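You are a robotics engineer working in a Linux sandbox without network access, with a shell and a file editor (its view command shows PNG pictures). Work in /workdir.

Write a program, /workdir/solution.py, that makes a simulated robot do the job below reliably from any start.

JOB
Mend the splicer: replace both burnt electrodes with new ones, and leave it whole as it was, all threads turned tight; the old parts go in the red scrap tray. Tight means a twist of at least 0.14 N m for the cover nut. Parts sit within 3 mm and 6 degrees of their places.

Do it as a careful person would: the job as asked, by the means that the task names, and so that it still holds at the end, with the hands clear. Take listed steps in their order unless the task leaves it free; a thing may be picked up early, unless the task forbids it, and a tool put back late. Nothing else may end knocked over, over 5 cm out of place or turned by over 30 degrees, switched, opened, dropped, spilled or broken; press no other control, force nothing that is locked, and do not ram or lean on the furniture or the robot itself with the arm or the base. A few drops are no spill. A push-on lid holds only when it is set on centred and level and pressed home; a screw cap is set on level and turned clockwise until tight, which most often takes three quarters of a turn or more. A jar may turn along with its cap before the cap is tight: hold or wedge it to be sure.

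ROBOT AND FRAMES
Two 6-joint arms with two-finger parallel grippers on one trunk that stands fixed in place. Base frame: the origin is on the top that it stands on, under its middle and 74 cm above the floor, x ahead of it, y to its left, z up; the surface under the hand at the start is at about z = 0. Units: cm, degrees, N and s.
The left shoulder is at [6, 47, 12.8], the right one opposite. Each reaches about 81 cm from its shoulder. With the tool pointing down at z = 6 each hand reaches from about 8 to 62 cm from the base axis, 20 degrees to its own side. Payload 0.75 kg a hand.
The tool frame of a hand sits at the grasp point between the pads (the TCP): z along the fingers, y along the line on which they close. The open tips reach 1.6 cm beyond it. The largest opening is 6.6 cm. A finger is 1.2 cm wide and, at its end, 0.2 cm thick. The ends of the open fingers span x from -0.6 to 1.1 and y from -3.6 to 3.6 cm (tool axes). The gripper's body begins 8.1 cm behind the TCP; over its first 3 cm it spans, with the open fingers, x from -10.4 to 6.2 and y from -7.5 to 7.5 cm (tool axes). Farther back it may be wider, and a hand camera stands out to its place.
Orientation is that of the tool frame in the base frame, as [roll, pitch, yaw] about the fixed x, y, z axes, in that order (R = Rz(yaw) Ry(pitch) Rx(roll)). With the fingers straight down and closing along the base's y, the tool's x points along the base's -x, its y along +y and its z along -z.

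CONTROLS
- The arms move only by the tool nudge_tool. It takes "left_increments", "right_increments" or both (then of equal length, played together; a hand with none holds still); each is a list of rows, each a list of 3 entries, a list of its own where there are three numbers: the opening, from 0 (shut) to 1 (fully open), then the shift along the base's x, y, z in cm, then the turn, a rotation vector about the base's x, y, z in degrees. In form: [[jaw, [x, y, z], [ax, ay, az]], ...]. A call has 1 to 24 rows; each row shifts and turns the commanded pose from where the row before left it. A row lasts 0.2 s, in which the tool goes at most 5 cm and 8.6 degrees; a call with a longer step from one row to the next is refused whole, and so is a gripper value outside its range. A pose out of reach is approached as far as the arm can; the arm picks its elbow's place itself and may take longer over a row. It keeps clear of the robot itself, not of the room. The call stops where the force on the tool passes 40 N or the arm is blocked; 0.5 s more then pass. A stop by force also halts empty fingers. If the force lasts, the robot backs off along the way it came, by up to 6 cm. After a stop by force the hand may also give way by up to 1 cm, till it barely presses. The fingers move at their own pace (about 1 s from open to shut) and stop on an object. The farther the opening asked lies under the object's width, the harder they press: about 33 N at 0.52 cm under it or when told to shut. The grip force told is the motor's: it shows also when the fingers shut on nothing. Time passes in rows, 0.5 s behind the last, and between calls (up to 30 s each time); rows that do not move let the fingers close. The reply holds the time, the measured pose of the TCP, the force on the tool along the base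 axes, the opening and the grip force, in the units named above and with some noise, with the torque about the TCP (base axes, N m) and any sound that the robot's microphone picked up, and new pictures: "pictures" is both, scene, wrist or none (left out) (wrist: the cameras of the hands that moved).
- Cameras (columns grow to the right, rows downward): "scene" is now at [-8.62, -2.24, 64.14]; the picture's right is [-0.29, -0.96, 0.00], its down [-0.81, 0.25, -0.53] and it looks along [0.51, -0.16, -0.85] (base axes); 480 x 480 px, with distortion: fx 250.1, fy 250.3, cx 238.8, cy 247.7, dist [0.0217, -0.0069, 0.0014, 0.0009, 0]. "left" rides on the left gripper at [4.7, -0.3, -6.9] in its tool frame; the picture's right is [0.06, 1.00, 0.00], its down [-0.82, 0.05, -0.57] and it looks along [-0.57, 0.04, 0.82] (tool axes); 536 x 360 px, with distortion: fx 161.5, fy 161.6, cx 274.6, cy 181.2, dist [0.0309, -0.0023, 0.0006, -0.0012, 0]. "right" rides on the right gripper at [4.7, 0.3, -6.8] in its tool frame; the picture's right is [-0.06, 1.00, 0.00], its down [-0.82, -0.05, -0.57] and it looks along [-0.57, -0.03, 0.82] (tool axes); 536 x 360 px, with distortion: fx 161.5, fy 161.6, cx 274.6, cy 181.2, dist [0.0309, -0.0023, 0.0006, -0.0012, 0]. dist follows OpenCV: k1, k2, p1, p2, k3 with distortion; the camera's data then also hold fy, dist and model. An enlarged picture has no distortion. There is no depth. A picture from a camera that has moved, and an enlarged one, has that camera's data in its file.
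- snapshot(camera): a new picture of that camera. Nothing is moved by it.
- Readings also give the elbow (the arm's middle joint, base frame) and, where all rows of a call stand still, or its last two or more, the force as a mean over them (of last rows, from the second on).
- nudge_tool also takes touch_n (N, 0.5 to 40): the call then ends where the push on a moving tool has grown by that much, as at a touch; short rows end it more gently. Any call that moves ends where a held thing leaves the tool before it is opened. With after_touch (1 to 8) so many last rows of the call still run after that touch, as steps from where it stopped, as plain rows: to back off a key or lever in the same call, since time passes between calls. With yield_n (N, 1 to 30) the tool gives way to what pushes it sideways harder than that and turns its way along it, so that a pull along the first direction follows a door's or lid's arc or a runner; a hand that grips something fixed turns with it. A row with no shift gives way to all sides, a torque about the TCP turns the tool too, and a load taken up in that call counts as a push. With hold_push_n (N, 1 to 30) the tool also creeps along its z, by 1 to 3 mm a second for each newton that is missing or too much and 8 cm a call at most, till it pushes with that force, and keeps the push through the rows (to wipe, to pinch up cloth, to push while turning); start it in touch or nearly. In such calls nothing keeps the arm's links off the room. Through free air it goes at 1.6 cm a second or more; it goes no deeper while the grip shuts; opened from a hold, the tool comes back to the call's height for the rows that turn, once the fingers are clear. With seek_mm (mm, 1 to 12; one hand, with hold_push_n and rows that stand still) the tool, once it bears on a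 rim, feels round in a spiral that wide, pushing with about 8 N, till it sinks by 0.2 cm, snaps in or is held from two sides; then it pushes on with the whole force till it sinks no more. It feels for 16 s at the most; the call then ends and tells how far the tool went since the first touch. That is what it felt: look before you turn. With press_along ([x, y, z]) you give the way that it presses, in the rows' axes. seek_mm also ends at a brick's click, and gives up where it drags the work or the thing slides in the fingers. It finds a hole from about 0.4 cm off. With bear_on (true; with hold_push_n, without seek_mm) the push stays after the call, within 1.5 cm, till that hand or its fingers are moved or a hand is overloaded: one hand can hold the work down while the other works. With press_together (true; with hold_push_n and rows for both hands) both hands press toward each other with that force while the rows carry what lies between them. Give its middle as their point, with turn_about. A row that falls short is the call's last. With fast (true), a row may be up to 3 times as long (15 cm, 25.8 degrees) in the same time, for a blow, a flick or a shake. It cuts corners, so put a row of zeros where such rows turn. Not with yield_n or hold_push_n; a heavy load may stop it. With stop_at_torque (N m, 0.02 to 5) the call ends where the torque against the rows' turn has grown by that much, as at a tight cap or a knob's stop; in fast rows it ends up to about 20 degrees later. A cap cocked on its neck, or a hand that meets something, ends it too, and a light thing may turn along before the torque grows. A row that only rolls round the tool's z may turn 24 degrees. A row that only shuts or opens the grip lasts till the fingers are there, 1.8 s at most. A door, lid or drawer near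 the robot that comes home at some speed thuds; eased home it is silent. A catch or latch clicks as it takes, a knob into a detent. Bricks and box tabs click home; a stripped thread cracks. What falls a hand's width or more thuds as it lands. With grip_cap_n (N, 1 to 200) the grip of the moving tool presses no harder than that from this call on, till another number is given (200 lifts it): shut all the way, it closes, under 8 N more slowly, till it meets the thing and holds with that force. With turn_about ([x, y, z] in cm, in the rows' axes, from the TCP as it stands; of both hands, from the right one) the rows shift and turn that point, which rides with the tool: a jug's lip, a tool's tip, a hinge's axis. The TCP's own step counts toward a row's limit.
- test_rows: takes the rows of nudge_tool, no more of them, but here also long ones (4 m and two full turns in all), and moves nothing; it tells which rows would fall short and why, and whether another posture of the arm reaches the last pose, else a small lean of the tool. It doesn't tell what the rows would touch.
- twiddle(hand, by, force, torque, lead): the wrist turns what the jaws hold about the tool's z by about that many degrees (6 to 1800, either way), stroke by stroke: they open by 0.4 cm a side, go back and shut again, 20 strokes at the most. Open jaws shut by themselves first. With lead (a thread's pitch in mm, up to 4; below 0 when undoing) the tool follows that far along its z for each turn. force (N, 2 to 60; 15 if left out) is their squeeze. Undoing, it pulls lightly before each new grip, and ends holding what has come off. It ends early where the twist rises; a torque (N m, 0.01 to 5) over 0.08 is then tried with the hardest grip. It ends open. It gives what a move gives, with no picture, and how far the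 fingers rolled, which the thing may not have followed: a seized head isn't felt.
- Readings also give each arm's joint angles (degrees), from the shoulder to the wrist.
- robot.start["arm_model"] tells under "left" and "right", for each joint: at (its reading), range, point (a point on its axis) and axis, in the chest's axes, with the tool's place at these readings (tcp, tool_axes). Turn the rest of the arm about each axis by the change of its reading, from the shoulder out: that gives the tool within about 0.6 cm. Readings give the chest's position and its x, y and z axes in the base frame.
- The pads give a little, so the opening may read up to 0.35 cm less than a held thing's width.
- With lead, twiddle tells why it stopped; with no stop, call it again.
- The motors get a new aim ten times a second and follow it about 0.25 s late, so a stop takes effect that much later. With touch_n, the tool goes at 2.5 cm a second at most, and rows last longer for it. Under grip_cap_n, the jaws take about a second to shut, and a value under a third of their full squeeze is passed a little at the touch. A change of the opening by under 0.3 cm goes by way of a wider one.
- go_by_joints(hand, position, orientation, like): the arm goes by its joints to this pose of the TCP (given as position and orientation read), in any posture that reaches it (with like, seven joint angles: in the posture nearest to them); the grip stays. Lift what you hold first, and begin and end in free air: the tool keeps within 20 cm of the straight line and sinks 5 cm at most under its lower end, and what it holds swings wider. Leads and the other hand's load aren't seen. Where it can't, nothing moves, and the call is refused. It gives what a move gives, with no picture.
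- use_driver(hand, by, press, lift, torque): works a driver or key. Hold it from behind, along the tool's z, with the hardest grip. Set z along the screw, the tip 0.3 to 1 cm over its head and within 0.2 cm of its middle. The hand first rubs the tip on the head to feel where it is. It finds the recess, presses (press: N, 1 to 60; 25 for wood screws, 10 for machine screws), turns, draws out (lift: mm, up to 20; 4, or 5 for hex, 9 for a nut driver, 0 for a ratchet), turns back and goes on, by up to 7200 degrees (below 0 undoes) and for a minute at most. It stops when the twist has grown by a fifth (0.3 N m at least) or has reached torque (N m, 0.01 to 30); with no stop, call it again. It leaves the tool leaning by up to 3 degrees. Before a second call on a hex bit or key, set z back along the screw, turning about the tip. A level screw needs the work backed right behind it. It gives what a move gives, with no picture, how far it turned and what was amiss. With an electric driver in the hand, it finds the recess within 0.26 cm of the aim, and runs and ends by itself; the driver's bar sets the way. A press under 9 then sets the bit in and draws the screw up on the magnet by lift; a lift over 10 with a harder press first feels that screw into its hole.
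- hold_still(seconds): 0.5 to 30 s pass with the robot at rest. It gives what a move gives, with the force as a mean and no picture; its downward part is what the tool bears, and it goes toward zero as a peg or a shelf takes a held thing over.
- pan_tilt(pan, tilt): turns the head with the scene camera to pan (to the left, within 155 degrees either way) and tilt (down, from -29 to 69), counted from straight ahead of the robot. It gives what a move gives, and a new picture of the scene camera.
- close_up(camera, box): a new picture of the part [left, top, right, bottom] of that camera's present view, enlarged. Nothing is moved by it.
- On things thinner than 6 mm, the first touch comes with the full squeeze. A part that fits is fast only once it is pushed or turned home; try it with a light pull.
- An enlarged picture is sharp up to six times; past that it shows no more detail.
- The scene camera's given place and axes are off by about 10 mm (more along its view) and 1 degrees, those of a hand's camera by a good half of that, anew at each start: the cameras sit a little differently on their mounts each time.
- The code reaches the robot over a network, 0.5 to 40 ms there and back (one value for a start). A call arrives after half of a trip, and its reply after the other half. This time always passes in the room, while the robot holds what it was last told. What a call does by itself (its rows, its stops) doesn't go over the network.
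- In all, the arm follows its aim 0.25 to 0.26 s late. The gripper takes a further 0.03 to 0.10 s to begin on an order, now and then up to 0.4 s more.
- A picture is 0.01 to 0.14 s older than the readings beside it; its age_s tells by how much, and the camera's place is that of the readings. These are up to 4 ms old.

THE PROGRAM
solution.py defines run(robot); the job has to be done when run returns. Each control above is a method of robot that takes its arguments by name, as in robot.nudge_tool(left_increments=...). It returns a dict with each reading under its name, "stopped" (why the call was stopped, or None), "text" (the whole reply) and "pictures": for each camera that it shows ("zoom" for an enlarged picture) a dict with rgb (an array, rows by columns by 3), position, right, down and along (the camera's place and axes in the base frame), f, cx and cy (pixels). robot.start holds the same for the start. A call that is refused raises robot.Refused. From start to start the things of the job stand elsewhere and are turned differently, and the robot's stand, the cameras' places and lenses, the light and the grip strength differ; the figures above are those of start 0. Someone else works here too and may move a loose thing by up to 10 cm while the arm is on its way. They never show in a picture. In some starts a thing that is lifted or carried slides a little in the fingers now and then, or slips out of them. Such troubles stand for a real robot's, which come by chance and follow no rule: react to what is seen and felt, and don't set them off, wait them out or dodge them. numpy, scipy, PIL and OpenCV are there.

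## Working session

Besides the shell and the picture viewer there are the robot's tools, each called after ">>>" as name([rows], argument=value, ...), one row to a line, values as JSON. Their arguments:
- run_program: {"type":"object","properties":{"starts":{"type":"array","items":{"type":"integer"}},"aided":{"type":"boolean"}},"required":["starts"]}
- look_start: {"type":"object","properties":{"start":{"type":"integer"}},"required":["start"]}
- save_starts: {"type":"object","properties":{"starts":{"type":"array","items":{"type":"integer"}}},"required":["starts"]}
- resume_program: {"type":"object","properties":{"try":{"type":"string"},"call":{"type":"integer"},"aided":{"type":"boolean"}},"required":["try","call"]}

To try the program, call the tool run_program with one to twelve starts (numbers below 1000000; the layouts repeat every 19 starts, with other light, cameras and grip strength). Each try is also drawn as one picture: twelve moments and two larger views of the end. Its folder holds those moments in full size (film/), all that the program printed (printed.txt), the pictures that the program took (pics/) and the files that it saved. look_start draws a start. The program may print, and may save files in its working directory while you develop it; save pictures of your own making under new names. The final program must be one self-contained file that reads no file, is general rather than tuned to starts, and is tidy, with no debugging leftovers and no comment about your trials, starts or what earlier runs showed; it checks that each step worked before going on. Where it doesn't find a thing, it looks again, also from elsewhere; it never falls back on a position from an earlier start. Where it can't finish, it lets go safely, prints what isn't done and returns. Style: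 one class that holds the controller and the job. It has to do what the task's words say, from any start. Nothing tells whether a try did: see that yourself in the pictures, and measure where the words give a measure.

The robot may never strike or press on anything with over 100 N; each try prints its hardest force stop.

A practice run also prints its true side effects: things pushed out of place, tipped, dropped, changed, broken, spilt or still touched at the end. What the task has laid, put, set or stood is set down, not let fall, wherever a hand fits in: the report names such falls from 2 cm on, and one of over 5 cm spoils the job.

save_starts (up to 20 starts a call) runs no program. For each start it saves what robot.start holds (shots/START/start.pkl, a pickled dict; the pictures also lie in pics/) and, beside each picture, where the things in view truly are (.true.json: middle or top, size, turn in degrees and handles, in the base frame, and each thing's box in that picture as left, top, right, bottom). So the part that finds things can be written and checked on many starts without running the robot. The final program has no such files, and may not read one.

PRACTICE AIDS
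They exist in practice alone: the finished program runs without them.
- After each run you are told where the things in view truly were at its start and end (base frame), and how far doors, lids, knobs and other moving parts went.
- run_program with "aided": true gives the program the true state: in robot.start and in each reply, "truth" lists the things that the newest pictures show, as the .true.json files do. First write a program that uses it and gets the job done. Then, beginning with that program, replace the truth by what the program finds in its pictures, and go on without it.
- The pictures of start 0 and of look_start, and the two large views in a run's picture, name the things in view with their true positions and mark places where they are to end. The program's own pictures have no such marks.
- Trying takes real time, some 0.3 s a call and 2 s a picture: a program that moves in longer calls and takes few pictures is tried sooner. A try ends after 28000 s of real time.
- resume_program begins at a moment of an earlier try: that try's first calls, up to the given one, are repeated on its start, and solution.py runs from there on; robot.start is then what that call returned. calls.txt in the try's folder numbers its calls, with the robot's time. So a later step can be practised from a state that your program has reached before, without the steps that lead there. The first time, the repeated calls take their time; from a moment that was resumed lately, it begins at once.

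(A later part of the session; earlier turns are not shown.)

```bash
cd /workdir && cat src/b_things.py
```

```text
# ---------------------------------------------------------------- the things

MAT, GREY, DARK, PLATE, BLACK = (65, 160, 115), (160, 163, 165), (62, 62, 64), (88, 88, 88), (30, 32, 30)
BLUE, BRASS, GREEN, ORANGE, RED = (55, 90, 210), (235, 190, 50), (20, 160, 50), (235, 140, 55), (200, 45, 45)
WHITE, CREAM, STEEL, BROWN, SOOT = (245, 245, 240), (190, 190, 180), (185, 185, 185), (170, 105, 70), (50, 35, 30)
DECK_HEIGHT = 10.0
THREAD_PITCH, THREAD_LENGTH = 0.1, 0.5
DOWN = np.diag([-1.0, 1.0, -1.0])
TIPS = np.array([0.3, 0.0, 1.6])
LEANS = (-42, 35)


def tips(x, y, z, yaw, lean=0.0):
    """The tool's pose with the middle between its finger tips at this place; it leans about its closing line."""
    return at(x, y, z, yaw) @ pose(R=about(1, np.radians(lean)) @ DOWN) @ pose(-TIPS)


def fingers(width):
    """Both fingers in the tool's frame, each as its end and its root."""
    end = np.array([(0.8, 0, 1.6), (0.8, 0.153, 1.6), (-0.2, 0, 1.6), (-0.2, 0.153, 1.6)])
    root = np.array([(1.75, 0.508, -3.4), (1.75, 2.43, -3.4), (-2.03, 0.508, -3.4), (-2.03, 2.43, -3.4)])
    cut = end + 0.4 * (root - end)
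    return [solid((corners + [0, width / 2, 0]) * [1, side, 1], BLACK, weight)
            for side in (-1, 1) for corners, weight in ((np.r_[end, cut], 1), (np.r_[cut, root], 0))]


def thing(name, model, colour, size, patch, turns, bulk=None, **more):
    """A thing whose pose T is given in the frame of what it is on (None for the table).

    It is found by a patch of this colour and size, and looks the same when turned by turns degrees. The hand keeps
    clear of its bulk. Its rests are the ways in which it can lie, the upright one first.
    """
    corners = np.vstack([s.points for s in model])
    bulk = bulk or [solid(corners)]
    return NS(name=name, model=model, bulk=bulk, corners=corners, turns=turns, T=None, on=None,
              radius=max(np.hypot(*s.points[:, :2].T).max() for s in bulk),
              cue=NS(colour=colour, size=size, patch=np.array(patch, float)),
              **{'rests': [np.eye(3)], 'seat': None, **more})


def where(item):
    """The pose of a thing or a hand in the base frame; the table's frame is the base frame."""
    return np.eye(4) if item is None else where(item.on) @ item.T


def make_splicer():
    """The body, with its origin in the middle of the deck, the guide pins at -x and the studs at +x."""
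    model = [box(7, 7, (-DECK_HEIGHT, 0), GREY, 0), box(4.9, 4.5, (0, 0.02), PLATE)]
    for s in (-1, 1):
        model += [box((s * 2.27, s * 4.6), 0.9, (0, 0.8), BLUE), box((s * 0.4, s * 1.7), 0.42, (0, 0.55), WHITE),
                  box((s * 5.25, s * 5.6), 5.2, (0, 0.47), DARK), box(5.6, (s * 4.85, s * 5.2), (0, 0.47), DARK),
                  lathe(1.8, s * 2.7, [(0.3, 0), (0.3, 2.0), (0.2, 2.22)], STEEL, 0),
                  lathe(-1.8, s * 2.7, [(0.25, 0), (0.25, 2.4), (0.15, 2.6)], STEEL, 0)]
        for a in (-1, 1):
            model += [box((a * 0.7, a * 0.9), (s * 1.6, s * 3.8), (0, 0.3), BRASS),
                      box(0.9, (s * 2.7 + a * 0.9, s * 2.7 + a * 1.1), (0, 0.3), BRASS),
                      lathe(s * 6.6, a * 6.6, [(0.85, -DECK_HEIGHT), (0.85, -0.6)], ORANGE, 0)]
    bulk = [box(7.5, 7.5, (-DECK_HEIGHT, 0.8)), box(2.1, 3, (0, 2.6))]
    return thing('splicer', model, BLUE, 11.0, (0, 0, 0.8), 180, bulk)


def make_tray():
    rim = [(a * x, b * y) for a in (-1, 1) for b in (-1, 1) for x, y in ((6, 3.6), (5.74, 4.24), (5.1, 4.5))]
    model = [solid([(x, y, z) for x, y in rim for z in (0, 2.2)], RED)]
    return thing('scrap tray', model, RED, 10.0, (0, 0, 1.5), 180, [box(6, 4.5, (0, 2.6))], floor=0.4)


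def make_holder():
    return thing('electrode holder', [box(4, 3.6, (0, 0.6), CREAM)], WHITE, 7.5, (0, 0, 0.6), 180, floor=0.6)


def make_leaflet():
    """A leaning board on two props and a foot."""
    board = [(x, y + thick, z) for x in (-21, 21) for y, z in ((-9.65, 0), (3.6, 26.5)) for thick in (0, 0.3)]
    props = [(x, y, z) for x in (-12.7, 12.7) for y, z in ((-9.3, 0), (9.0, 0), (2.5, 23.0))]
    model = [solid(board, WHITE), solid(props, WHITE), box(21, 9.65, (0, 0.3), WHITE)]
    return thing('leaflet', model, WHITE, 30.0, (0, 0, 13), 360, model)


def make_mast():
    """The mast of the robot's head, with its foot plate."""
    foot = lathe(0, 0, [(3.6, 0), (3.6, 0.01)]).points
    return [solid(np.vstack([foot, foot + [-24, 0, 55]])), lathe(0, 0, [(5.8, 0), (5.8, 2.5)])]


def grasp(T, width, opening, held=None, cost=0.0, slack=0.2):
    """The tool's pose in a part's frame: T as the fingers come with this opening, and held once they have shut on
    this width, give or take the slack. The surest grasps cost nothing."""
    return NS(T=T, held=T if held is None else held, width=width, opening=opening, cost=cost, slack=slack)


def part(name, model, colour, size, patch, turns, seat, entry, grasps, holds, tipped, squeeze=200, bulk=None):
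    """A part of the splicer. Its seat is given in the splicer's frame; it meets its guides when it is entry above
    that. Holds are the places where the fingers can take it however it lies, each as a point, the axis along which
    they close and the width. Tipped lists the axes and angles by which it may have fallen over."""
    return thing(name, model, colour, size, patch, turns, bulk, seat=seat, entry=entry, grasps=grasps, holds=holds,
                 rests=[np.eye(3)] + [about(axis, np.radians(by)) for axis, by in tipped], squeeze=squeeze)


def make_hood():
    model = [box(5.2, 4.8, (0, 4.5), (85, 85, 85), 0.5), box(2.52, 0.7, (4.5, 5.75), ORANGE)]
    return part('wind hood', model, ORANGE, 2.6, (0, 0, 5.75), 180, at(), 0.6,
                [grasp(tips(0, 0, 4.68, yaw), 1.4, 3.4) for yaw in (0, 180)], [((0, 0, 5.0), 1, 1.4)], [], bulk=model)


def make_bridge():
    model = [box((-2.5, -1.1), 3.6, (0, 0.95), GREEN), box((-1.1, 0.58), 0.7, (0.2, 0.95), GREEN)]
    return part('mirror bridge', model, GREEN, 3.0, (-1.4, 0, 0.95), 360, at(z=1.7), 0.9,
                [grasp(tips(-0.96, 0, 0.18, yaw), 3.08, 4.2) for yaw in (90, -90)],
                [((-0.96, 0, 0.45), 0, 3.08), ((-0.3, 0, 0.55), 1, 1.4), ((-1.1, 0, 0.47), 2, 0.95)],
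                [(1, 180), (1, -90)])


def make_nut(name, side):
    """A knurled head on a neck. It mirrors the room, so that it is bright only where it faces up."""
    model = [lathe(0, 0, rings, (level,) * 3, weight, 16, 0.3) for rings, level, weight in (
        ([(1.07, 1.78), (1.07, 1.8)], 200, 1.0), ([(1.07, 0.8), (1.07, 1.78)], 199, 0.3),
        ([(0.75, 0), (0.75, 0.8)], 230, 0.3))]
    grasps = [grasp(at(yaw=yaw) @ tips(-TIPS[0], 0, 0.72, 0), 2.13, 3.3) for yaw in range(0, 360, 90)]
    return part(name, model, WHITE, 2.0, (0, 0, 1.8), 0, at(1.8, side * 2.7, 1.7), 0.55, grasps,
                [((0, 0, 1.2), 1, 2.13), ((0, 0, 0.9), 2, 1.8)], [(1, 180), (1, 90), (1, -67), (1, -90)],
                bulk=[lathe(0, 0, [(1.15, 0), (1.15, 1.8)])])


def make_cover(name, side):
    model = [box((s * 0.97, s * 2.68), 1.1, (0, 1.7), BRASS) for s in (-1, 1)] + [box(0.97, 1.1, (1.3, 1.7), BRASS)]
    holds = [((x, 0, 0.85), *across) for x in (-1.8, 1.8) for across in ((1, 2.2), (2, 1.7))]
    holds.append(((0, 0, 0.85), 0, 5.31))
    return part(name, model, BRASS, 3.2, (0, 0, 1.7), 180, at(0, side * 2.7, 0, 90 - 90 * side), 2.6,
                [grasp(tips(0, 0, 0.4, yaw), 5.31, 6.6) for yaw in (90, -90)], holds, [(0, 90), (0, 180), (0, -90)])


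def make_electrode(name, side, block, needle):
    """A block with a needle toward its -y. In the splicer the fingers can only take it lengthwise, above the needle."""
    point = [(r * np.cos(a), y, 0.62 + r * np.sin(a))
             for a in np.arange(6) * np.pi / 3 for r, y in ((0.09, -0.8), (0.09, -2.05), (0.04, -2.4))]
    model = [box(0.6, 0.8, (0, 1.2), block), solid(point, needle)]
    grasps = [grasp(tips(0, 0, 0.85, yaw, lean), 1.6, 2.3, cost=abs(lean) / 5)
              for yaw in (0, 180) for lean in (0, -25, 25)]
    return part(name, model, block, 1.5, (0, 0, 1.2), 360, at(0, side * 2.7, 0, 90 - 90 * side), 0.6, grasps,
                [((0, 0, 0.6), axis, width) for axis, width in enumerate((1.2, 1.6, 1.2))], [(0, -90)], 20, model)


def fits_in(item, held):
    """Whether a part that is held so can go into the splicer: that takes one of its usual grasps."""
    return any(angle(usual.T[:3, 2], held[:3, 2]) < 6 and (angle(usual.T[:3, 1], held[:3, 1]) < 8 or not item.turns)
               for usual in item.grasps)


def standing(item, R):
    """The pose in which a thing, turned by R, stands on the ground at the origin."""
    return pose((0, 0, -(item.corners @ R[2]).min()), R)


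def steadied(item, T):
    """A pose with its slight tilt taken out, if it is that near to one of the thing's rests."""
    up = min((rest[2] for rest in item.rests), key=lambda up: angle(up, T[2, :3]))
    if angle(up, T[2, :3]) > 5:
        return T
    return pose(T[:3, 3], turn(np.cross(T[:3, :3] @ up, [0, 0, 1])) @ T[:3, :3])


def upright(T):
    return angle(T[:3, 2], (0, 0, 1)) < 6


def stances(item, held):
    """The poses in which a hand that holds a part so can set it down, each with a cost that grows with how far from
    upright the part comes to rest, and with how far it must tip to get there. The last resort is just as it hangs."""
    yield 60, standing(item, DOWN @ held[:3, :3].T)
    for rest in item.rests:
        across, closing, along = (rest @ held[:3, :3])[2]
        lean = np.degrees(np.arctan2(across, -along))
        excess = lean - np.clip(lean, *LEANS)
        if abs(closing) < 0.4 and abs(excess) < 25:
            R = rest @ turn(-np.radians(excess) * held[:3, 1])
            yield angle(rest[2], (0, 0, 1)) / 4 + abs(excess) / 8, standing(item, R)


def makeshifts(item, around):
    """Grasps for a part that lies askew, or where the hand has no room for a usual one; they keep the fingers clear
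    of the part itself, of the solids around it and of the ground."""
    T, found = where(item), []
    own, ground = placed(item.model, T), apply(T, item.corners)[:, 2].min() if not around else 0.0
    points = wireframe(own + around, 0.3)
    points = points[np.linalg.norm(points - T[:3, 3], axis=1) < item.radius + 5]
    for middle, axis, width in item.holds:
        if abs(T[2, axis]) > 0.5:
            continue
        down = T[2, axis] * T[:3, axis] - [0, 0, 1]
        down /= np.linalg.norm(down)
        for askew, clear in product((0, -15, 15, -30, 30) if item.radius < 2.5 else (0,), (0.8, 1.5)):
            opening = min(width + clear + abs(askew) / 30, FULL_OPENING)
            jaws = fingers(opening) + fingers(width + 0.5)
            jaw_points = wireframe(jaws, 0.5)
            for closing, lean, depth in product((T[:3, axis], -T[:3, axis]), (LEANS[0], -24, -12, 0, 12, 24, LEANS[1]),
                                                (0.3, 0.0, -0.3)):
                R = np.c_[np.cross(closing, down), closing, down] @ about(1, np.radians(lean))
                held, come = (pose(apply(T, middle) + depth * down, turn(np.radians(by) * down) @ R) @ pose(-TIPS)
                              for by in (0, askew))
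                ends = apply(come, jaw_points)
                room = min(distance(apply(inv(come), points), jaws[:4] if askew else jaws).min(),
                           distance(np.vstack([ends, apply(come, HAND)]), around).min(), ends[:, 2].min() - ground)
                if room > 0.08:
                    cost = 1 + abs(askew) / 8 + abs(lean) / 12 + 3 * (0.3 - depth) + 15 * max(0.4 - room, 0)
                    found.append(grasp(inv(T) @ come, width, opening, inv(T) @ held, cost, 0.55))
    return found
```

```bash
cd /workdir && cat src/c_arm.py
```

```text
# ---------------------------------------------------------------- the arms

JOINTS = [0, 1, 3, 4, 5, 6]
UPPER_ARM, BEND, FOREARM, WRIST = 30.596, np.radians(11.23), 30.0, 19.98
LIMITS = np.radians([(-170, -100, 25, -170, 10, -171), (170, 68, 175, 170, 123, 171)])
FULL_OPENING = 6.6
HAND = wireframe([box(3.5, 7.5, (-11.1, -8.1)), box((-10.4, -3.5), 2.3, (-13.5, -8.1)),
                  box((3.5, 6.4), 2.3, (-11, -6.3)), box(2.3, 5.5, (-8.1, -5.5))], 3.0)


def make_arm(name, side, start):
    """An arm. Its joint angles q are counted alike for both arms: waist, shoulder, elbow, forearm, pitch, roll."""
    axes = np.transpose([(0.06 * side, 0.998, 0), (-0.817, 0.049 * side, -0.575), (-0.574, 0.035 * side, 0.818)])
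    shoulder = np.add(start['arm_model'][name]['point'][1], start['chest position'])
    return NS(name=name, on=None, shoulder=shoulder, signs=np.array([-side, 1, 1, -side, 1, -side]),
              home=pose((shoulder[0] + 28, shoulder[1], 33), DOWN), lean=np.zeros(3), jaw=1.0,
              eye=pose((4.7, -0.3 * side, -6.8), Rot.from_matrix(axes).as_matrix()),
              lens=make_view(start['pictures'][name]))


def forward(arm, q):
    """The tool's pose as it is read, the elbow and the wrist."""
    waist, shoulder, elbow, twist, pitch, roll = np.moveaxis(q, -1, 0)
    first = arm.shoulder + UPPER_ARM * (about(2, waist) @ about(1, shoulder + BEND))[..., 2]
    forearm = about(2, waist) @ about(1, shoulder + elbow)
    second = first + FOREARM * forearm[..., 2]
    R = forearm @ about(2, twist) @ about(1, pitch) @ about(2, roll)
    return pose(second + WRIST * R[..., 2], R), first, second


def inverse(arm, T):
    """The joint angles at which the tool's pose is read as T; they break the limits where T is out of reach."""
    x, y, z = np.moveaxis(T[..., :3, 3] - WRIST * T[..., :3, 2] - arm.shoulder, -1, 0)
    waist, out = np.arctan2(y, x), np.hypot(x, y)
    fold = np.arccos(np.clip((out ** 2 + z ** 2 - UPPER_ARM ** 2 - FOREARM ** 2) / (2 * UPPER_ARM * FOREARM), -1, 1))
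    upper = np.arctan2(out, z) - np.arctan2(FOREARM * np.sin(fold), UPPER_ARM + FOREARM * np.cos(fold))
    M = (about(2, waist) @ about(1, upper + fold)).swapaxes(-1, -2) @ T[..., :3, :3]
    return np.stack([waist, upper - BEND, fold + BEND, np.arctan2(M[..., 1, 2], M[..., 0, 2]),
                     np.arccos(np.clip(M[..., 2, 2], -1, 1)), np.arctan2(M[..., 2, 1], -M[..., 2, 0])], -1)


def reachable(q):
    return ((q > LIMITS[0]) & (q < LIMITS[1])).all(-1)


def polar(arm, p):
    """How far from the shoulder's axis a point lies, and in which direction."""
    x, y, _ = np.moveaxis(p - arm.shoulder, -1, 0)
    return np.hypot(x, y), np.arctan2(y, x)


def leaned(arm, T, sign=1):
    """The tool's true pose from the one that is read (sign 1), or the other way (sign -1)."""
    _, bearing = polar(arm, T[..., :3, 3])
    return pose(T[..., :3, 3], turn(sign * about(2, bearing) @ arm.lean) @ T[..., :3, :3])


def solve(arm, T):
    return inverse(arm, leaned(arm, T, -1))


def backed(T, height):
    """The tool's pose drawn back along its fingers."""
    return T @ pose((0, 0, -height))


def dead_band(arm, q):
    """The middle and half the width of the range in which each joint's aim may lie without moving the joint."""
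    reach, _ = polar(arm, forward(arm, q)[0][:3, 3])
    return (np.radians([0, -0.021 * reach, -0.5, 0, 0, 0]),
            np.radians([0.12, 0.1 + 0.015 * reach, 0.47, 0.18, 0.3, 0.13]))


def joint_path(corners):
    """Joint angles in small steps along straight lines through the corners."""
    steps = np.radians([3, 3, 4, 6, 6, 7])
    return np.vstack([corners[0]] + [np.linspace(a, b, int(np.abs((b - a) / steps).max()) + 2)[1:]
                                     for a, b in zip(corners, corners[1:])])


def raised(arm, q, height, most):
    """Corners of a path from q up to the height, with the tool upright, and from there in to a reach of most."""
    p = forward(arm, q)[0][:3, 3]
    reach, bearing = polar(arm, p)
    reach = np.clip(reach, 21, [99, most])
    upright = at(arm.shoulder[0] + reach * np.cos(bearing), arm.shoulder[1] + reach * np.sin(bearing),
                 max(p[2], height), np.degrees(bearing - q[5])) @ pose(R=DOWN)
    corners = solve(arm, upright)
    corners[:, 5] = q[5]
    return list(corners[reachable(corners)])


def strain(arm, T):
    """How awkward tool poses are: far out, close to the arm's own foot, or with the wrist wound up."""
    q = solve(arm, np.stack([T, backed(T, HOVER)]))
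    reach, _ = polar(arm, T[..., :3, 3])
    body, _ = polar(arm, backed(T, 8.1)[..., :3, 3])
    cost = ((reach - 32).clip(0) / 13) ** 4 + ((20 - body).clip(0) / 2) ** 2 + (q[0, ..., 5] / np.radians(160)) ** 4
    return np.where(reachable(q).all(0) & (body > 15), cost, np.inf)


def clearance(arm, q, width, load, solids):
    """For each row of joint angles the room left between the solids and the arm with its load (points in the
    tool's frame); below zero where they come too close, or the hand to the table."""
    T, elbow, wrist = forward(arm, q)
    T = leaned(arm, T)
    ends = np.vstack([wireframe(fingers(width), 1.5), load])
    tool = np.vstack([ends, HAND]) @ T[:, :3, :3].swapaxes(1, 2) + T[:, None, :3, 3]
    links = np.concatenate([np.linspace(a, b, 8, axis=1) for a, b in (
        (np.broadcast_to(arm.shoulder, elbow.shape), elbow), (elbow, wrist), (wrist, backed(T, 13)[:, :3, 3]))], 1)
    margins = np.repeat([0.2, 0.6, 2.8], [len(ends), len(HAND), links.shape[1]])
    room = (distance(np.concatenate([tool, links], 1), solids) - margins).min(1)
    return np.where(tool[:, len(ends):, 2].min(1) > 1.5, room, -9.0)


def as_rows(arm, aims, longest=(4.8, 8.4, 23.0)):
    """The rows of nudge_tool that lead from the arm's present aim through these; longest holds a row's most for
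    a shift, a turn and a mere roll."""
    poses, rows = forward(arm, np.vstack([arm.aim, aims]))[0], []
    for A, B in zip(poses, poses[1:]):
        d = gap(A, B)
        shift, turned = np.linalg.norm(d[:3]), np.degrees(np.linalg.norm(d[3:]))
        rolling = shift < 1e-3 and np.linalg.norm(np.cross(d[3:], B[:3, 2])) < 1e-4
        n = int(max(shift / longest[0], turned / longest[2 if rolling else 1])) + 1
        rows += [[float(arm.jaw), (d[:3] / n).tolist(), np.degrees(d[3:] / n).tolist()]] * n
    return rows
```

```bash
cd /workdir && sed -n 1,440p src/d_job.py
```

```text
# ---------------------------------------------------------------- the controller and the job

HOVER, NEAR = 5.0, 1.6
LOST, ROUGH, FINE = (2.0, 1.5, 4.0, 5.0), (1.0, 0.4, 0.8, 4.0), (0.2, 0.2, 0.7, 1.5)
FALLEN = (0.5, 0.5, 8.0, 8.0)
CONFIRMED = 0.5
TRIES = 14
EMPTY = 0.5
WIGGLE = ((0, 0), (1, 0), (-1, 0), (0, 1), (0, -1), (2, 0), (-2, 0), (0, 2), (0, -2))
NO_LOAD = np.zeros((0, 3))
Setback = RuntimeError  # raised where a step did not work out


class SplicerRepair:
    def __init__(self, robot):
        self.robot = robot
        self.snapped = True
        self.arms = [make_arm('left', 1, robot.start), make_arm('right', -1, robot.start)]
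        self.absorb(robot.start)
        for arm in self.arms:
            self.synchronise(arm)
        self.splicer, self.tray, self.holder, self.leaflet = make_splicer(), make_tray(), make_holder(), make_leaflet()
        self.hood, self.bridge = make_hood(), make_bridge()
        sides = (('first', 1), ('second', -1))
        self.nuts = [make_nut(f'{which} cover nut', side) for which, side in sides]
        self.covers = [make_cover(f'{which} electrode cover', side) for which, side in sides]
        self.burnt = [make_electrode(f'{which} burnt electrode', side, BROWN, SOOT) for which, side in sides]
        self.new = [make_electrode(f'{which} new electrode', side, WHITE, WHITE) for which, side in sides]
        fitted = [self.hood, self.bridge, *self.nuts, *self.covers, *self.burnt]
        for item in fitted:
            item.on, item.T = self.splicer, item.seat
        self.things = [self.leaflet, self.splicer, self.tray, self.holder, *self.new, *fitted]
        self.mast = make_mast()
        self.head = self.table = None
        self.head_error = np.zeros(3)

    # ------------------------------------------------------------ moving an arm

    def listen(self, reply):
        """Notes whether the hood was last heard to snap in or to pop off."""
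        heard = str(reply.get('heard'))
        if 'snap' in heard or 'pop' in heard:
            self.snapped = heard.rfind('snap') > heard.rfind('pop')
        return reply

    def absorb(self, reply):
        for arm in self.arms:
            R = Rot.from_euler('xyz', reply[arm.name + '_orientation'], degrees=True).as_matrix()
            read = pose(reply[arm.name + '_position'], R)
            arm.q, arm.T = inverse(arm, read), leaned(arm, read)
            arm.width, arm.twist = reply[arm.name + '_gripper_width'], reply[arm.name + '_torque'][2]
        return self.listen(reply)

    def synchronise(self, arm):
        """Gives the arm an absolute aim at the place where it rests, so that the aim is known from here on."""
        aim = arm.q + dead_band(arm, arm.q)[0]
        T = forward(arm, aim)[0]
        try:
            self.absorb(self.robot.go_by_joints(
                hand=arm.name, position=T[:3, 3].tolist(),
                orientation=Rot.from_matrix(T[:3, :3]).as_euler('xyz', degrees=True).tolist(),
                like=np.insert(np.degrees(arm.q) * arm.signs, 2, 0).tolist()))
            arm.aim = aim
        except self.robot.Refused:
            arm.aim = arm.q

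    def send(self, arm, aims, **options):
        """Sends the arm through these aims (joint angles). False if a twist stopped it, as was asked for."""
        rows = as_rows(arm, aims)
        for first in range(0, len(rows), 24):
            reply = self.absorb(self.robot.nudge_tool(**{arm.name + '_increments': rows[first:first + 24]}, **options))
            if reply['stopped']:
                self.synchronise(arm)
                if 'stop_at_torque' in options and 'torque' in reply['stopped']:
                    return False
                raise Setback(f'the {arm.name} arm was stopped: {reply["stopped"]}')
        arm.aim = aims[-1]
        return True

    def follow(self, arm, path, gain=0.45):
        """Moves through these joint angles, with each joint's aim a dead band ahead of it. The true aim drifts from
        the one that is reckoned, so this share of what is missing at the end is put down to that."""
        path = np.vstack([arm.q, path])
        sides = np.sign(np.diff(path, axis=0)) * (np.ptp(path, axis=0) > np.radians(0.04))
        bands = [dead_band(arm, q) for q in path]
        self.send(arm, [q + middle + side * half
                        for q, (middle, half), side in zip(path, bands, np.vstack([0.8 * sides[0], sides]))])
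        if np.linalg.norm(forward(arm, path[-1])[0][:3, 3] - arm.T[:3, 3]) > 1.2:
            self.synchronise(arm)
            raise Setback(f'the {arm.name} hand did not get to where it was sent')
        arm.aim = arm.aim - gain * (path[-1] - arm.q)

    def line(self, arm, goal, step=1.5, gain=0.45):
        d = gap(arm.T, goal)
        n = int(max(np.linalg.norm(d[:3]) / step, np.degrees(np.linalg.norm(d[3:])) / 6)) + 1
        path = solve(arm, blend(arm.T, goal, np.arange(1, n + 1) / n))
        if not (np.abs(path - LIMITS.mean(0)) < np.ptp(LIMITS, axis=0) / 2 + np.radians(2)).all():
            raise Setback(f'a place is out of the {arm.name} arm\'s reach')
        self.follow(arm, path, gain)

    def relax(self, arm):
        """Sets each joint's aim to the middle of its dead band, where it neither pushes nor creeps."""
        self.send(arm, [arm.q + dead_band(arm, arm.q)[0]])

    def roll(self, arm, angle, rate=22.0, **options):
        """Turns the hand alone to this angle of its last joint, by rate degrees a row."""
        goal = np.r_[arm.aim[:5], np.radians(angle)]
        n = int(np.degrees(abs(goal[5] - arm.aim[5])) / rate) + 1
        return self.send(arm, np.linspace(arm.aim, goal, n + 1)[1:], **options)

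    def settle(self, arm, goal, point=TIPS, within=0.07, height=0.13):
        """Brings a point that rides with the tool to where it lies when the tool is at the goal."""
        for attempt in range(12):
            error = apply(goal, point) - apply(arm.T, point)
            turned = np.degrees(np.linalg.norm(gap(arm.T, goal)[3:]))
            if max(np.hypot(*error[:2]) / within, abs(error[2]) / height, turned / 0.8) < 1 + max(attempt - 4, 0) / 4:
                return
            self.line(arm, goal)
        raise Setback(f'the {arm.name} hand does not come to its place')

    def lower(self, arm, goal, step=0.4):
        """Goes to the goal in short stages and stops where the tool lags behind; how far it is then left short."""
        start, way = arm.T, goal[:3, 3] - arm.T[:3, 3]
        n = int(np.linalg.norm(way) / step) + 1
        way /= np.linalg.norm(way)
        for stage in blend(start, goal, np.arange(1, n + 1) / n):
            self.line(arm, stage, 0.25, 0.25)
            if (stage[:3, 3] - arm.T[:3, 3]) @ way > 0.25:
                break
        self.relax(arm)
        return (goal[:3, 3] - arm.T[:3, 3]) @ way

    def open(self, arm, width):
        if abs(arm.jaw * FULL_OPENING - width) > 0.01:
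            arm.jaw = width / FULL_OPENING
            self.send(arm, [arm.aim])

    def shut(self, arm, item, grasp):
        self.relax(arm)
        arm.jaw = 0.0
        self.send(arm, [arm.aim], grip_cap_n=item.squeeze)
        if abs(arm.width + 0.09 - grasp.width) > grasp.slack:
            raise Setback(f'the fingers did not get hold of the {item.name}')

    # ------------------------------------------------------------ planning

    def load_of(self, arm):
        return next((item for item in self.things if item.on is arm), None)

    def known(self):
        return [item for item in self.things if item.T is not None and (item.on is None or item.on.T is not None)]

    def seated(self, item):
        """Whether a part sits on its guides in the splicer, and does not merely lie on the deck."""
        return item.on is self.splicer and apart(item.T, item.seat) < 0.45 and upright(item.T) \
            and item.T[2, 3] < item.seat[2, 3] + item.entry + 0.3

    def fallen(self, item):
        return not self.seated(item) if item.on is self.splicer else not upright(where(item))

    def detail(self, *spared):
        """The solids of the splicer and of what is on it."""
        return [s for item in self.known() if self.splicer in (item, item.on) and item not in spared
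                for s in placed(item.model, where(item))]

    def obstacles(self, *spared):
        """The solids to keep clear of. Sparing the splicer spares what sits in it."""
        return self.mast + [s for item in self.known() if item not in spared and item.on not in self.arms
                            and not (item.on is self.splicer and item.on in spared)
                            for s in placed(item.bulk, where(item))]

    def cost(self, arm, T, width, load, solids):
        """How awkward and how cramped these tool poses are, and the way down to them; infinite where they fail."""
        cost = strain(arm, T)
        able = np.isfinite(cost)
        if able.any():
            room = np.minimum(*(clearance(arm, solve(arm, backed(T[able], height)), width, load, solids)
                                for height in (0, HOVER)))
            cost[able] += np.where(room > 0, (3 - room).clip(0) ** 2, np.inf)
        return cost

    def route(self, arm, goal):
        """A low joint path to the goal that keeps well clear of all things; None if there is none."""
        item, end, solids = self.load_of(arm), solve(arm, goal), self.obstacles()
        load = apply(item.T, wireframe(item.bulk, 2.0)) if item else NO_LOAD
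        best, lowest = None, np.inf
        for height in (0, 14, 18, 22, 26, 30, 34):
            for most in (60, 44, 32):
                path = joint_path([arm.q, *raised(arm, arm.q, height, most),
                                   *raised(arm, end, height, most)[::-1], end])
                room = clearance(arm, path, arm.width, load, solids)
                cost = ((4 - room).clip(0) ** 2).sum() + 0.05 * len(path) + 0.05 * height
                if room.min() > min(room[0], room[-1], 0.3) - 0.3 and cost < lowest:
                    best, lowest = path, cost
                if room.min() > min(room[0], room[-1], 4) - 0.1:
                    return best
        return best

    def travel(self, arm, goal):
        """Takes one arm to a goal in free air, with the other out of the way at its home."""
        self.make_way(arm)
        path = self.route(arm, goal)
        if path is None or not reachable(path[-1]):
            raise Setback(f'there is no free way for the {arm.name} arm')
        self.follow(arm, path[1:])

    def make_way(self, arm=None):
        for other in self.arms:
            if other is not arm and np.linalg.norm(other.T[:3, 3] - other.home[:3, 3]) > 2:
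                path = self.route(other, other.home)
                if path is None:
                    raise Setback(f'there is no free way home for the {other.name} arm')
                self.follow(other, path[1:])

    def can_approach(self, arm, goal):
        """Whether there is a way to the goal on which the arm also keeps clear of the robot itself."""
        self.make_way(arm)
        path = self.route(arm, backed(goal, HOVER))
        if path is None:
            return False
        aims = np.vstack([path[np.linspace(0, len(path) - 1, 14).astype(int)[1:]], solve(arm, backed(goal, -0.3))])
        rows = as_rows(arm, aims, (50, 120, 120))
        return 'fall short' not in self.robot.test_rows(**{arm.name + '_increments': rows})['text']

    def places(self, item, carrier):
        """Where a part may be put, in the frame of what carries it: its seat, the tray's floor or the free mat."""
        if carrier is self.splicer:
            return item.seat[None]
        if carrier is self.tray:
            x, y, yaw = np.transpose(list(product(np.linspace(-3, 3, 5), (-1.3, 0, 1.3), range(0, 360, 30))))
            places = at(x, y, carrier.floor, yaw)
            corners = places[:, :2, :3] @ item.corners.T + places[:, :2, 3:]
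            return places[(np.abs(corners).max(2) < (4.4, 3.0)).all(1)]
        spots = self.table.places[::3, ::3][self.table.room[::3, ::3] > item.radius + 2.5]
        spots = spots[distance(spots + [0, 0, 0.2], self.obstacles(item)) > item.radius + 2]
        x, y, _ = np.repeat(spots, 4, 0).T
        return at(x, y, 0, np.tile([0, 90, 180, 270], len(spots)))

    def put_costs(self, arm, item, grasp, carrier, places):
        T = where(carrier) @ places @ grasp.held
        cost = self.cost(arm, T, grasp.opening, apply(inv(grasp.held), wireframe(item.bulk, 2.0)),
                         self.obstacles(item, carrier))
        if carrier is None:
            reach, _ = polar(arm, T[:, :3, 3])
            room = distance(places[:, :3, 3] * [1, 1, 0] + [0, 0, 0.2], self.obstacles(item)) - item.radius
            cost += ((26 - reach).clip(0) / 3) ** 2 + (5 - room).clip(0) ** 2
            cost += np.linalg.norm(T[:, :2, 3] - self.splicer.T[:2, 3], axis=1) / 15
        return cost

    def picks(self, item, grasps):
        """The arms and grasps by which a part can be taken up, or is held, each with its cost."""
        if item.on in self.arms:
            return [(0.0, item.on, grasp(inv(item.T), item.on.width, min(item.on.width + 1.3, FULL_OPENING)))]
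        if not grasps:
            return []
        T, solids = where(item) @ np.array([grasp.T for grasp in grasps]), self.obstacles(item, item.on)
        opening = max(grasp.opening for grasp in grasps)
        return [(cost + grasp.cost, arm, grasp) for arm in self.arms
                for cost, grasp in zip(self.cost(arm, T, opening, NO_LOAD, solids), grasps) if cost < np.inf]

    def carries(self, item, grasps, carrier, places, onward=0.0):
        """The ways to take a part to one of the places with one of the grasps."""
        picks = self.picks(item, grasps)
        if carrier is self.splicer:
            options = [(cost, arm, grasp, np.eye(4)) for cost, arm, grasp in picks if fits_in(item, grasp.held)]
        else:
            options = [(cost + extra, arm, grasp, stance) for cost, arm, grasp in picks
                       for extra, stance in stances(item, grasp.held)]
        ways = []
        for cost, arm, grasp, stance in sorted(options, key=lambda option: option[0])[:30]:
            costs = cost + onward + self.put_costs(arm, item, grasp, carrier, places @ stance)
            if np.min(costs, initial=np.inf) < np.inf:
                ways.append(NS(cost=costs.min(), arm=arm, grasp=grasp, carrier=carrier,
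                               place=places[costs.argmin()] @ stance))
        return sorted(ways, key=lambda way: way.cost)

    def ways(self, item, carrier):
        """The ways to take a part to its goal, or to a spot on the mat from which it can get there; best first."""
        grasps, places = [] if self.fallen(item) else item.grasps, self.places(item, carrier)
        ways = self.carries(item, grasps, carrier, places)
        yield from (way for way in ways if way.cost < 10)
        ways = [way for way in ways if way.cost >= 10]
        spots = self.places(item, None)
        onward = np.zeros(len(spots)) if carrier is None else np.min([
            self.put_costs(arm, item, grasp, None, spots) + self.put_costs(arm, item, grasp, carrier, places).min()
            + grasp.cost for arm in self.arms for grasp in item.grasps], axis=0)
        if item.on not in self.arms and not self.seated(item):
            grasps = grasps + makeshifts(item, self.detail(item) if item.on is self.splicer else [])
        ways += self.carries(item, grasps, None, spots[onward < np.inf], onward[onward < np.inf] + 2)
        yield from sorted(ways, key=lambda way: way.cost)

    def plan(self, item, carrier):
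        for way in self.ways(item, carrier):
            if item.on is way.arm or self.can_approach(way.arm, where(item) @ way.grasp.T):
                return way
        raise Setback(f'there is no way to take the {item.name} to its place')

    # ------------------------------------------------------------ looking

    def look(self, arm, point=None, zoom=2.0):
        """An enlarged picture round a point, from a hand's camera or (arm None) from the head's."""
        lens = arm.lens if arm else self.head
        if arm:
            lens.T = arm.T @ arm.eye
        half = lens.size / 2 / zoom
        middle = np.clip(pixels(lens, apply(arm.T, (0.3, 0, 6)) if point is None else point), half, lens.size - half)
        reply = self.listen(self.robot.close_up(camera=arm.name if arm else 'scene',
                                                box=np.r_[middle - half, middle + half].astype(int).tolist()))
        view = make_view(reply['pictures']['zoom'])
        view.T = lens.T
        if arm:
            view.fingers = placed(fingers(arm.width), arm.T)
        return view

    def match(self, view, item, prior, spread, loose=None):
        """Fits a thing along with all that sits on it, but for the part that may be loose."""
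        riders = [other for other in self.things if other.on is item and other is not loose]
        model = item.model + [s for other in riders for s in placed(other.model, other.T)]
        others = [s for other in self.known() if other not in (item, self.tray, self.leaflet, *riders)
                  and apart(where(other), prior) < other.radius + item.radius + 4
                  for s in placed(other.model, where(other))]
        backdrop = RED if self.carrier_at(item, prior[:3, 3]) is self.tray else MAT
        return fit(view, model, prior, others + view.fingers, spread, item.cue.patch, backdrop)

    def track(self, view, item, spread, loose=None):
        """Updates a thing's pose from a picture; False if the picture does not confirm it."""
        result = self.match(view, item, where(item), spread, loose)
        if result.quality > CONFIRMED:
            item.T = inv(where(item.on)) @ result.T
        return result.quality > CONFIRMED

    def carrier_at(self, item, place):
        """What a part at this place rests on; None for the table."""
        if item.seat is not None and place[2] > DECK_HEIGHT - 2:
            return self.splicer
        for carrier in (self.holder, self.tray):
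            if carrier.T is not None and item.radius < 3 and \
                    distance(np.array([*place[:2], carrier.T[2, 3] + 0.3]), placed(carrier.bulk, carrier.T)) < 0:
                return carrier
        return None

    def on_table(self, view, item, cue, centre, half):
        """The places on the table over which a picture may show a thing's patch, the likeliest first."""
        places = blobs(view, cue, np.array([*centre[:2], cue.patch[2] - item.corners[:, 2].min()]), half)
        cells = np.round(places[:, :2] - self.table.places[0, 0, :2]).astype(int).clip(0, len(self.table.top) - 1)
        places = places[self.table.top[cells[:, 0], cells[:, 1]]]
        screens = [(other.bulk, inv(view.T) @ other.T) for other in (self.leaflet, self.splicer)
                   if other is not item and other.T is not None]
        places = places[np.isinf(cast(screens, rays(view, pixels(view, places)))[0])]
        return places * [1, 1, 0]

    def on_deck(self, arm, item):
        """The places on the splicer's deck on which a part may have come to lie, the likeliest first."""
        view = self.look(arm, self.splicer.T[:3, 3], 2.0 if arm else 4.0)
        self.track(view, self.splicer, ROUGH, item)
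        known, height = self.detail(item), item.cue.patch[2]
        places = blobs(view, item.cue, apply(self.splicer.T, (0, 0, height + 0.5)), 10, known)[:8]
        directions = rays(view, pixels(view, places))
        depth = cast([(known, inv(view.T))], directions)[0].clip(0, 200)
        directions = directions @ view.T[:3, :3].T
        floors = (view.T[2, 3] + depth * directions[:, 2]).clip(self.splicer.T[2, 3])
        places = view.T[:3, 3] + directions * ((floors + height - view.T[2, 3]) / directions[:, 2])[:, None]
        return np.vstack([apply(self.splicer.T @ item.seat, item.cue.patch), places]) - [0, 0, height]

    def candidates(self, arm, view, item, cue, centre, half):
        """The places round the centre at which a thing may stand, the likeliest first."""
        places = self.on_table(view, item, cue, centre, half)
        ranks = np.arange(len(places))
        if item.T is not None:
            last = apply(where(item), cue.patch) * [1, 1, 0]
            if item.seat is not None and np.linalg.norm((last - self.splicer.T[:3, 3])[:2]) < 14:
                more = self.on_deck(arm, item)
            else:
                more = last[None]
            places, ranks = np.vstack([places, more]), np.r_[ranks, 1.5 + np.arange(len(more))]
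            ranks = ranks + np.linalg.norm((places - last)[:, :2], axis=1).clip(0, 14)
        places = places[np.argsort(ranks)[:16]]
        if item in self.new and self.holder.T is not None:
            grid = list(product(np.linspace(-3.6, 3.6, 7), np.linspace(-3, 3, 6), [0]))
            places = np.vstack([places, apply(self.holder.T, grid)])
        return places[np.linalg.norm(places[:, :2] - centre[:2], axis=1) < half]

    def taken(self, item, place):
        """Whether another thing of the same kind is known to be at this place."""
        return any(other is not item and other.cue.size == item.cue.size
                   and np.linalg.norm(place - where(other)[:3, 3]) < 1.3 for other in self.known())

    def guesses(self, item, cue, place):
        """The poses in which a thing may lie at a place; only one that was seen before may have fallen over."""
        carrier = self.carrier_at(item, place)
        floor = carrier.T[2, 3] + carrier.floor if carrier in (self.holder, self.tray) else place[2]
        for rest in item.rests[:1 if item.T is None else None]:
            stance, span = standing(item, rest), item.turns if rest[2, 2] > 0.99 else 360
            patch = cue.patch if rest[2, 2] > 0.99 else apply(stance, item.corners).mean(0)
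            for yaw in sorted(np.arange(-span / 2, span / 2, 30), key=abs) or [0]:
                yield at(*place[:2], floor, yaw + (0 if item.T is None else heading(where(item)))) \
                    @ at(*-patch[:2]) @ stance

    def find(self, arm, item, centre, half, spread=(0.4, 0.3, 0.8, 12.0)):
        """Searches round the centre for a thing, with a hand's camera or the head's; False if it is not seen."""
        wide, view, found = self.look(arm, centre, 1.0), None, []
        cue = self.hood.cue if self.hood.on is item else item.cue
        for place in self.candidates(arm, wide, item, cue, centre, half):
            if self.taken(item, place):
                continue
            if view is None or np.abs(pixels(view, place) / view.size - 0.5).max() > 0.18:
                width = wide.f * item.radius / np.linalg.norm(place - wide.T[:3, 3])
                view = self.look(arm, place, np.clip(wide.size[1] / (3.5 * width), 1.0, 2.5 if arm else 6.0))
            doubts = (0.6, 0.6, 14.0, 12.0) if place[2] > 5 else (spread[0] + cue.size / 12, *spread[1:])
            results = [self.match(view, item, prior, doubts) for prior in self.guesses(item, cue, place)]
            found += [result for result in results if not self.taken(item, result.T[:3, 3])
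                      and result.quality > (0.76 if item in self.new + self.burnt else 0.6)]
            if any(result.quality > 0.85 for result in found):
                break
        if found:
            T = max(found, key=evidence).T
            item.on = self.carrier_at(item, T[:3, 3])
            item.T = inv(where(item.on)) @ T
        return bool(found)

    def vantage(self, arm, point, side=None):
        """A pose in free air from which a hand's camera sees the point, at best from this side; None if there is
        none."""
        back, yaw = (grid.ravel() for grid in np.meshgrid([4, 9, 14, 20, 27], np.arange(0, 360, 20)))
        T = tips(point[0] - back * np.cos(np.radians(yaw)), point[1] - back * np.sin(np.radians(yaw)),
                 point[2] + 3 + back / 4, yaw)
        cost = self.cost(arm, T, FULL_OPENING, NO_LOAD, self.obstacles()) + back / 2
        cost += 0 if side is None else 4 * np.cos(np.radians(yaw - side))
        return backed(T[cost.argmin()], HOVER) if cost.min() < np.inf else None

    def search(self, item):
        """Looks for a thing with the head's camera, and then with the hands' from one place after another."""
        self.make_way()
        if self.find(None, item, self.table.middle, 75) and item.on is not self.splicer and not self.fallen(item):
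            return
        last = self.table.middle if item.T is None else where(item)[:3, 3]
        points = self.table.places[10::20, 10::20][self.table.top[10::20, 10::20]]
        points = sorted(points, key=lambda point: np.linalg.norm(point - last))[:10]
        for point, side in [(last + [0, 0, 1], side) for side in (None, 0, 120, 240)] + \
                [(point + [0, 0, 12], None) for point in points]:
```

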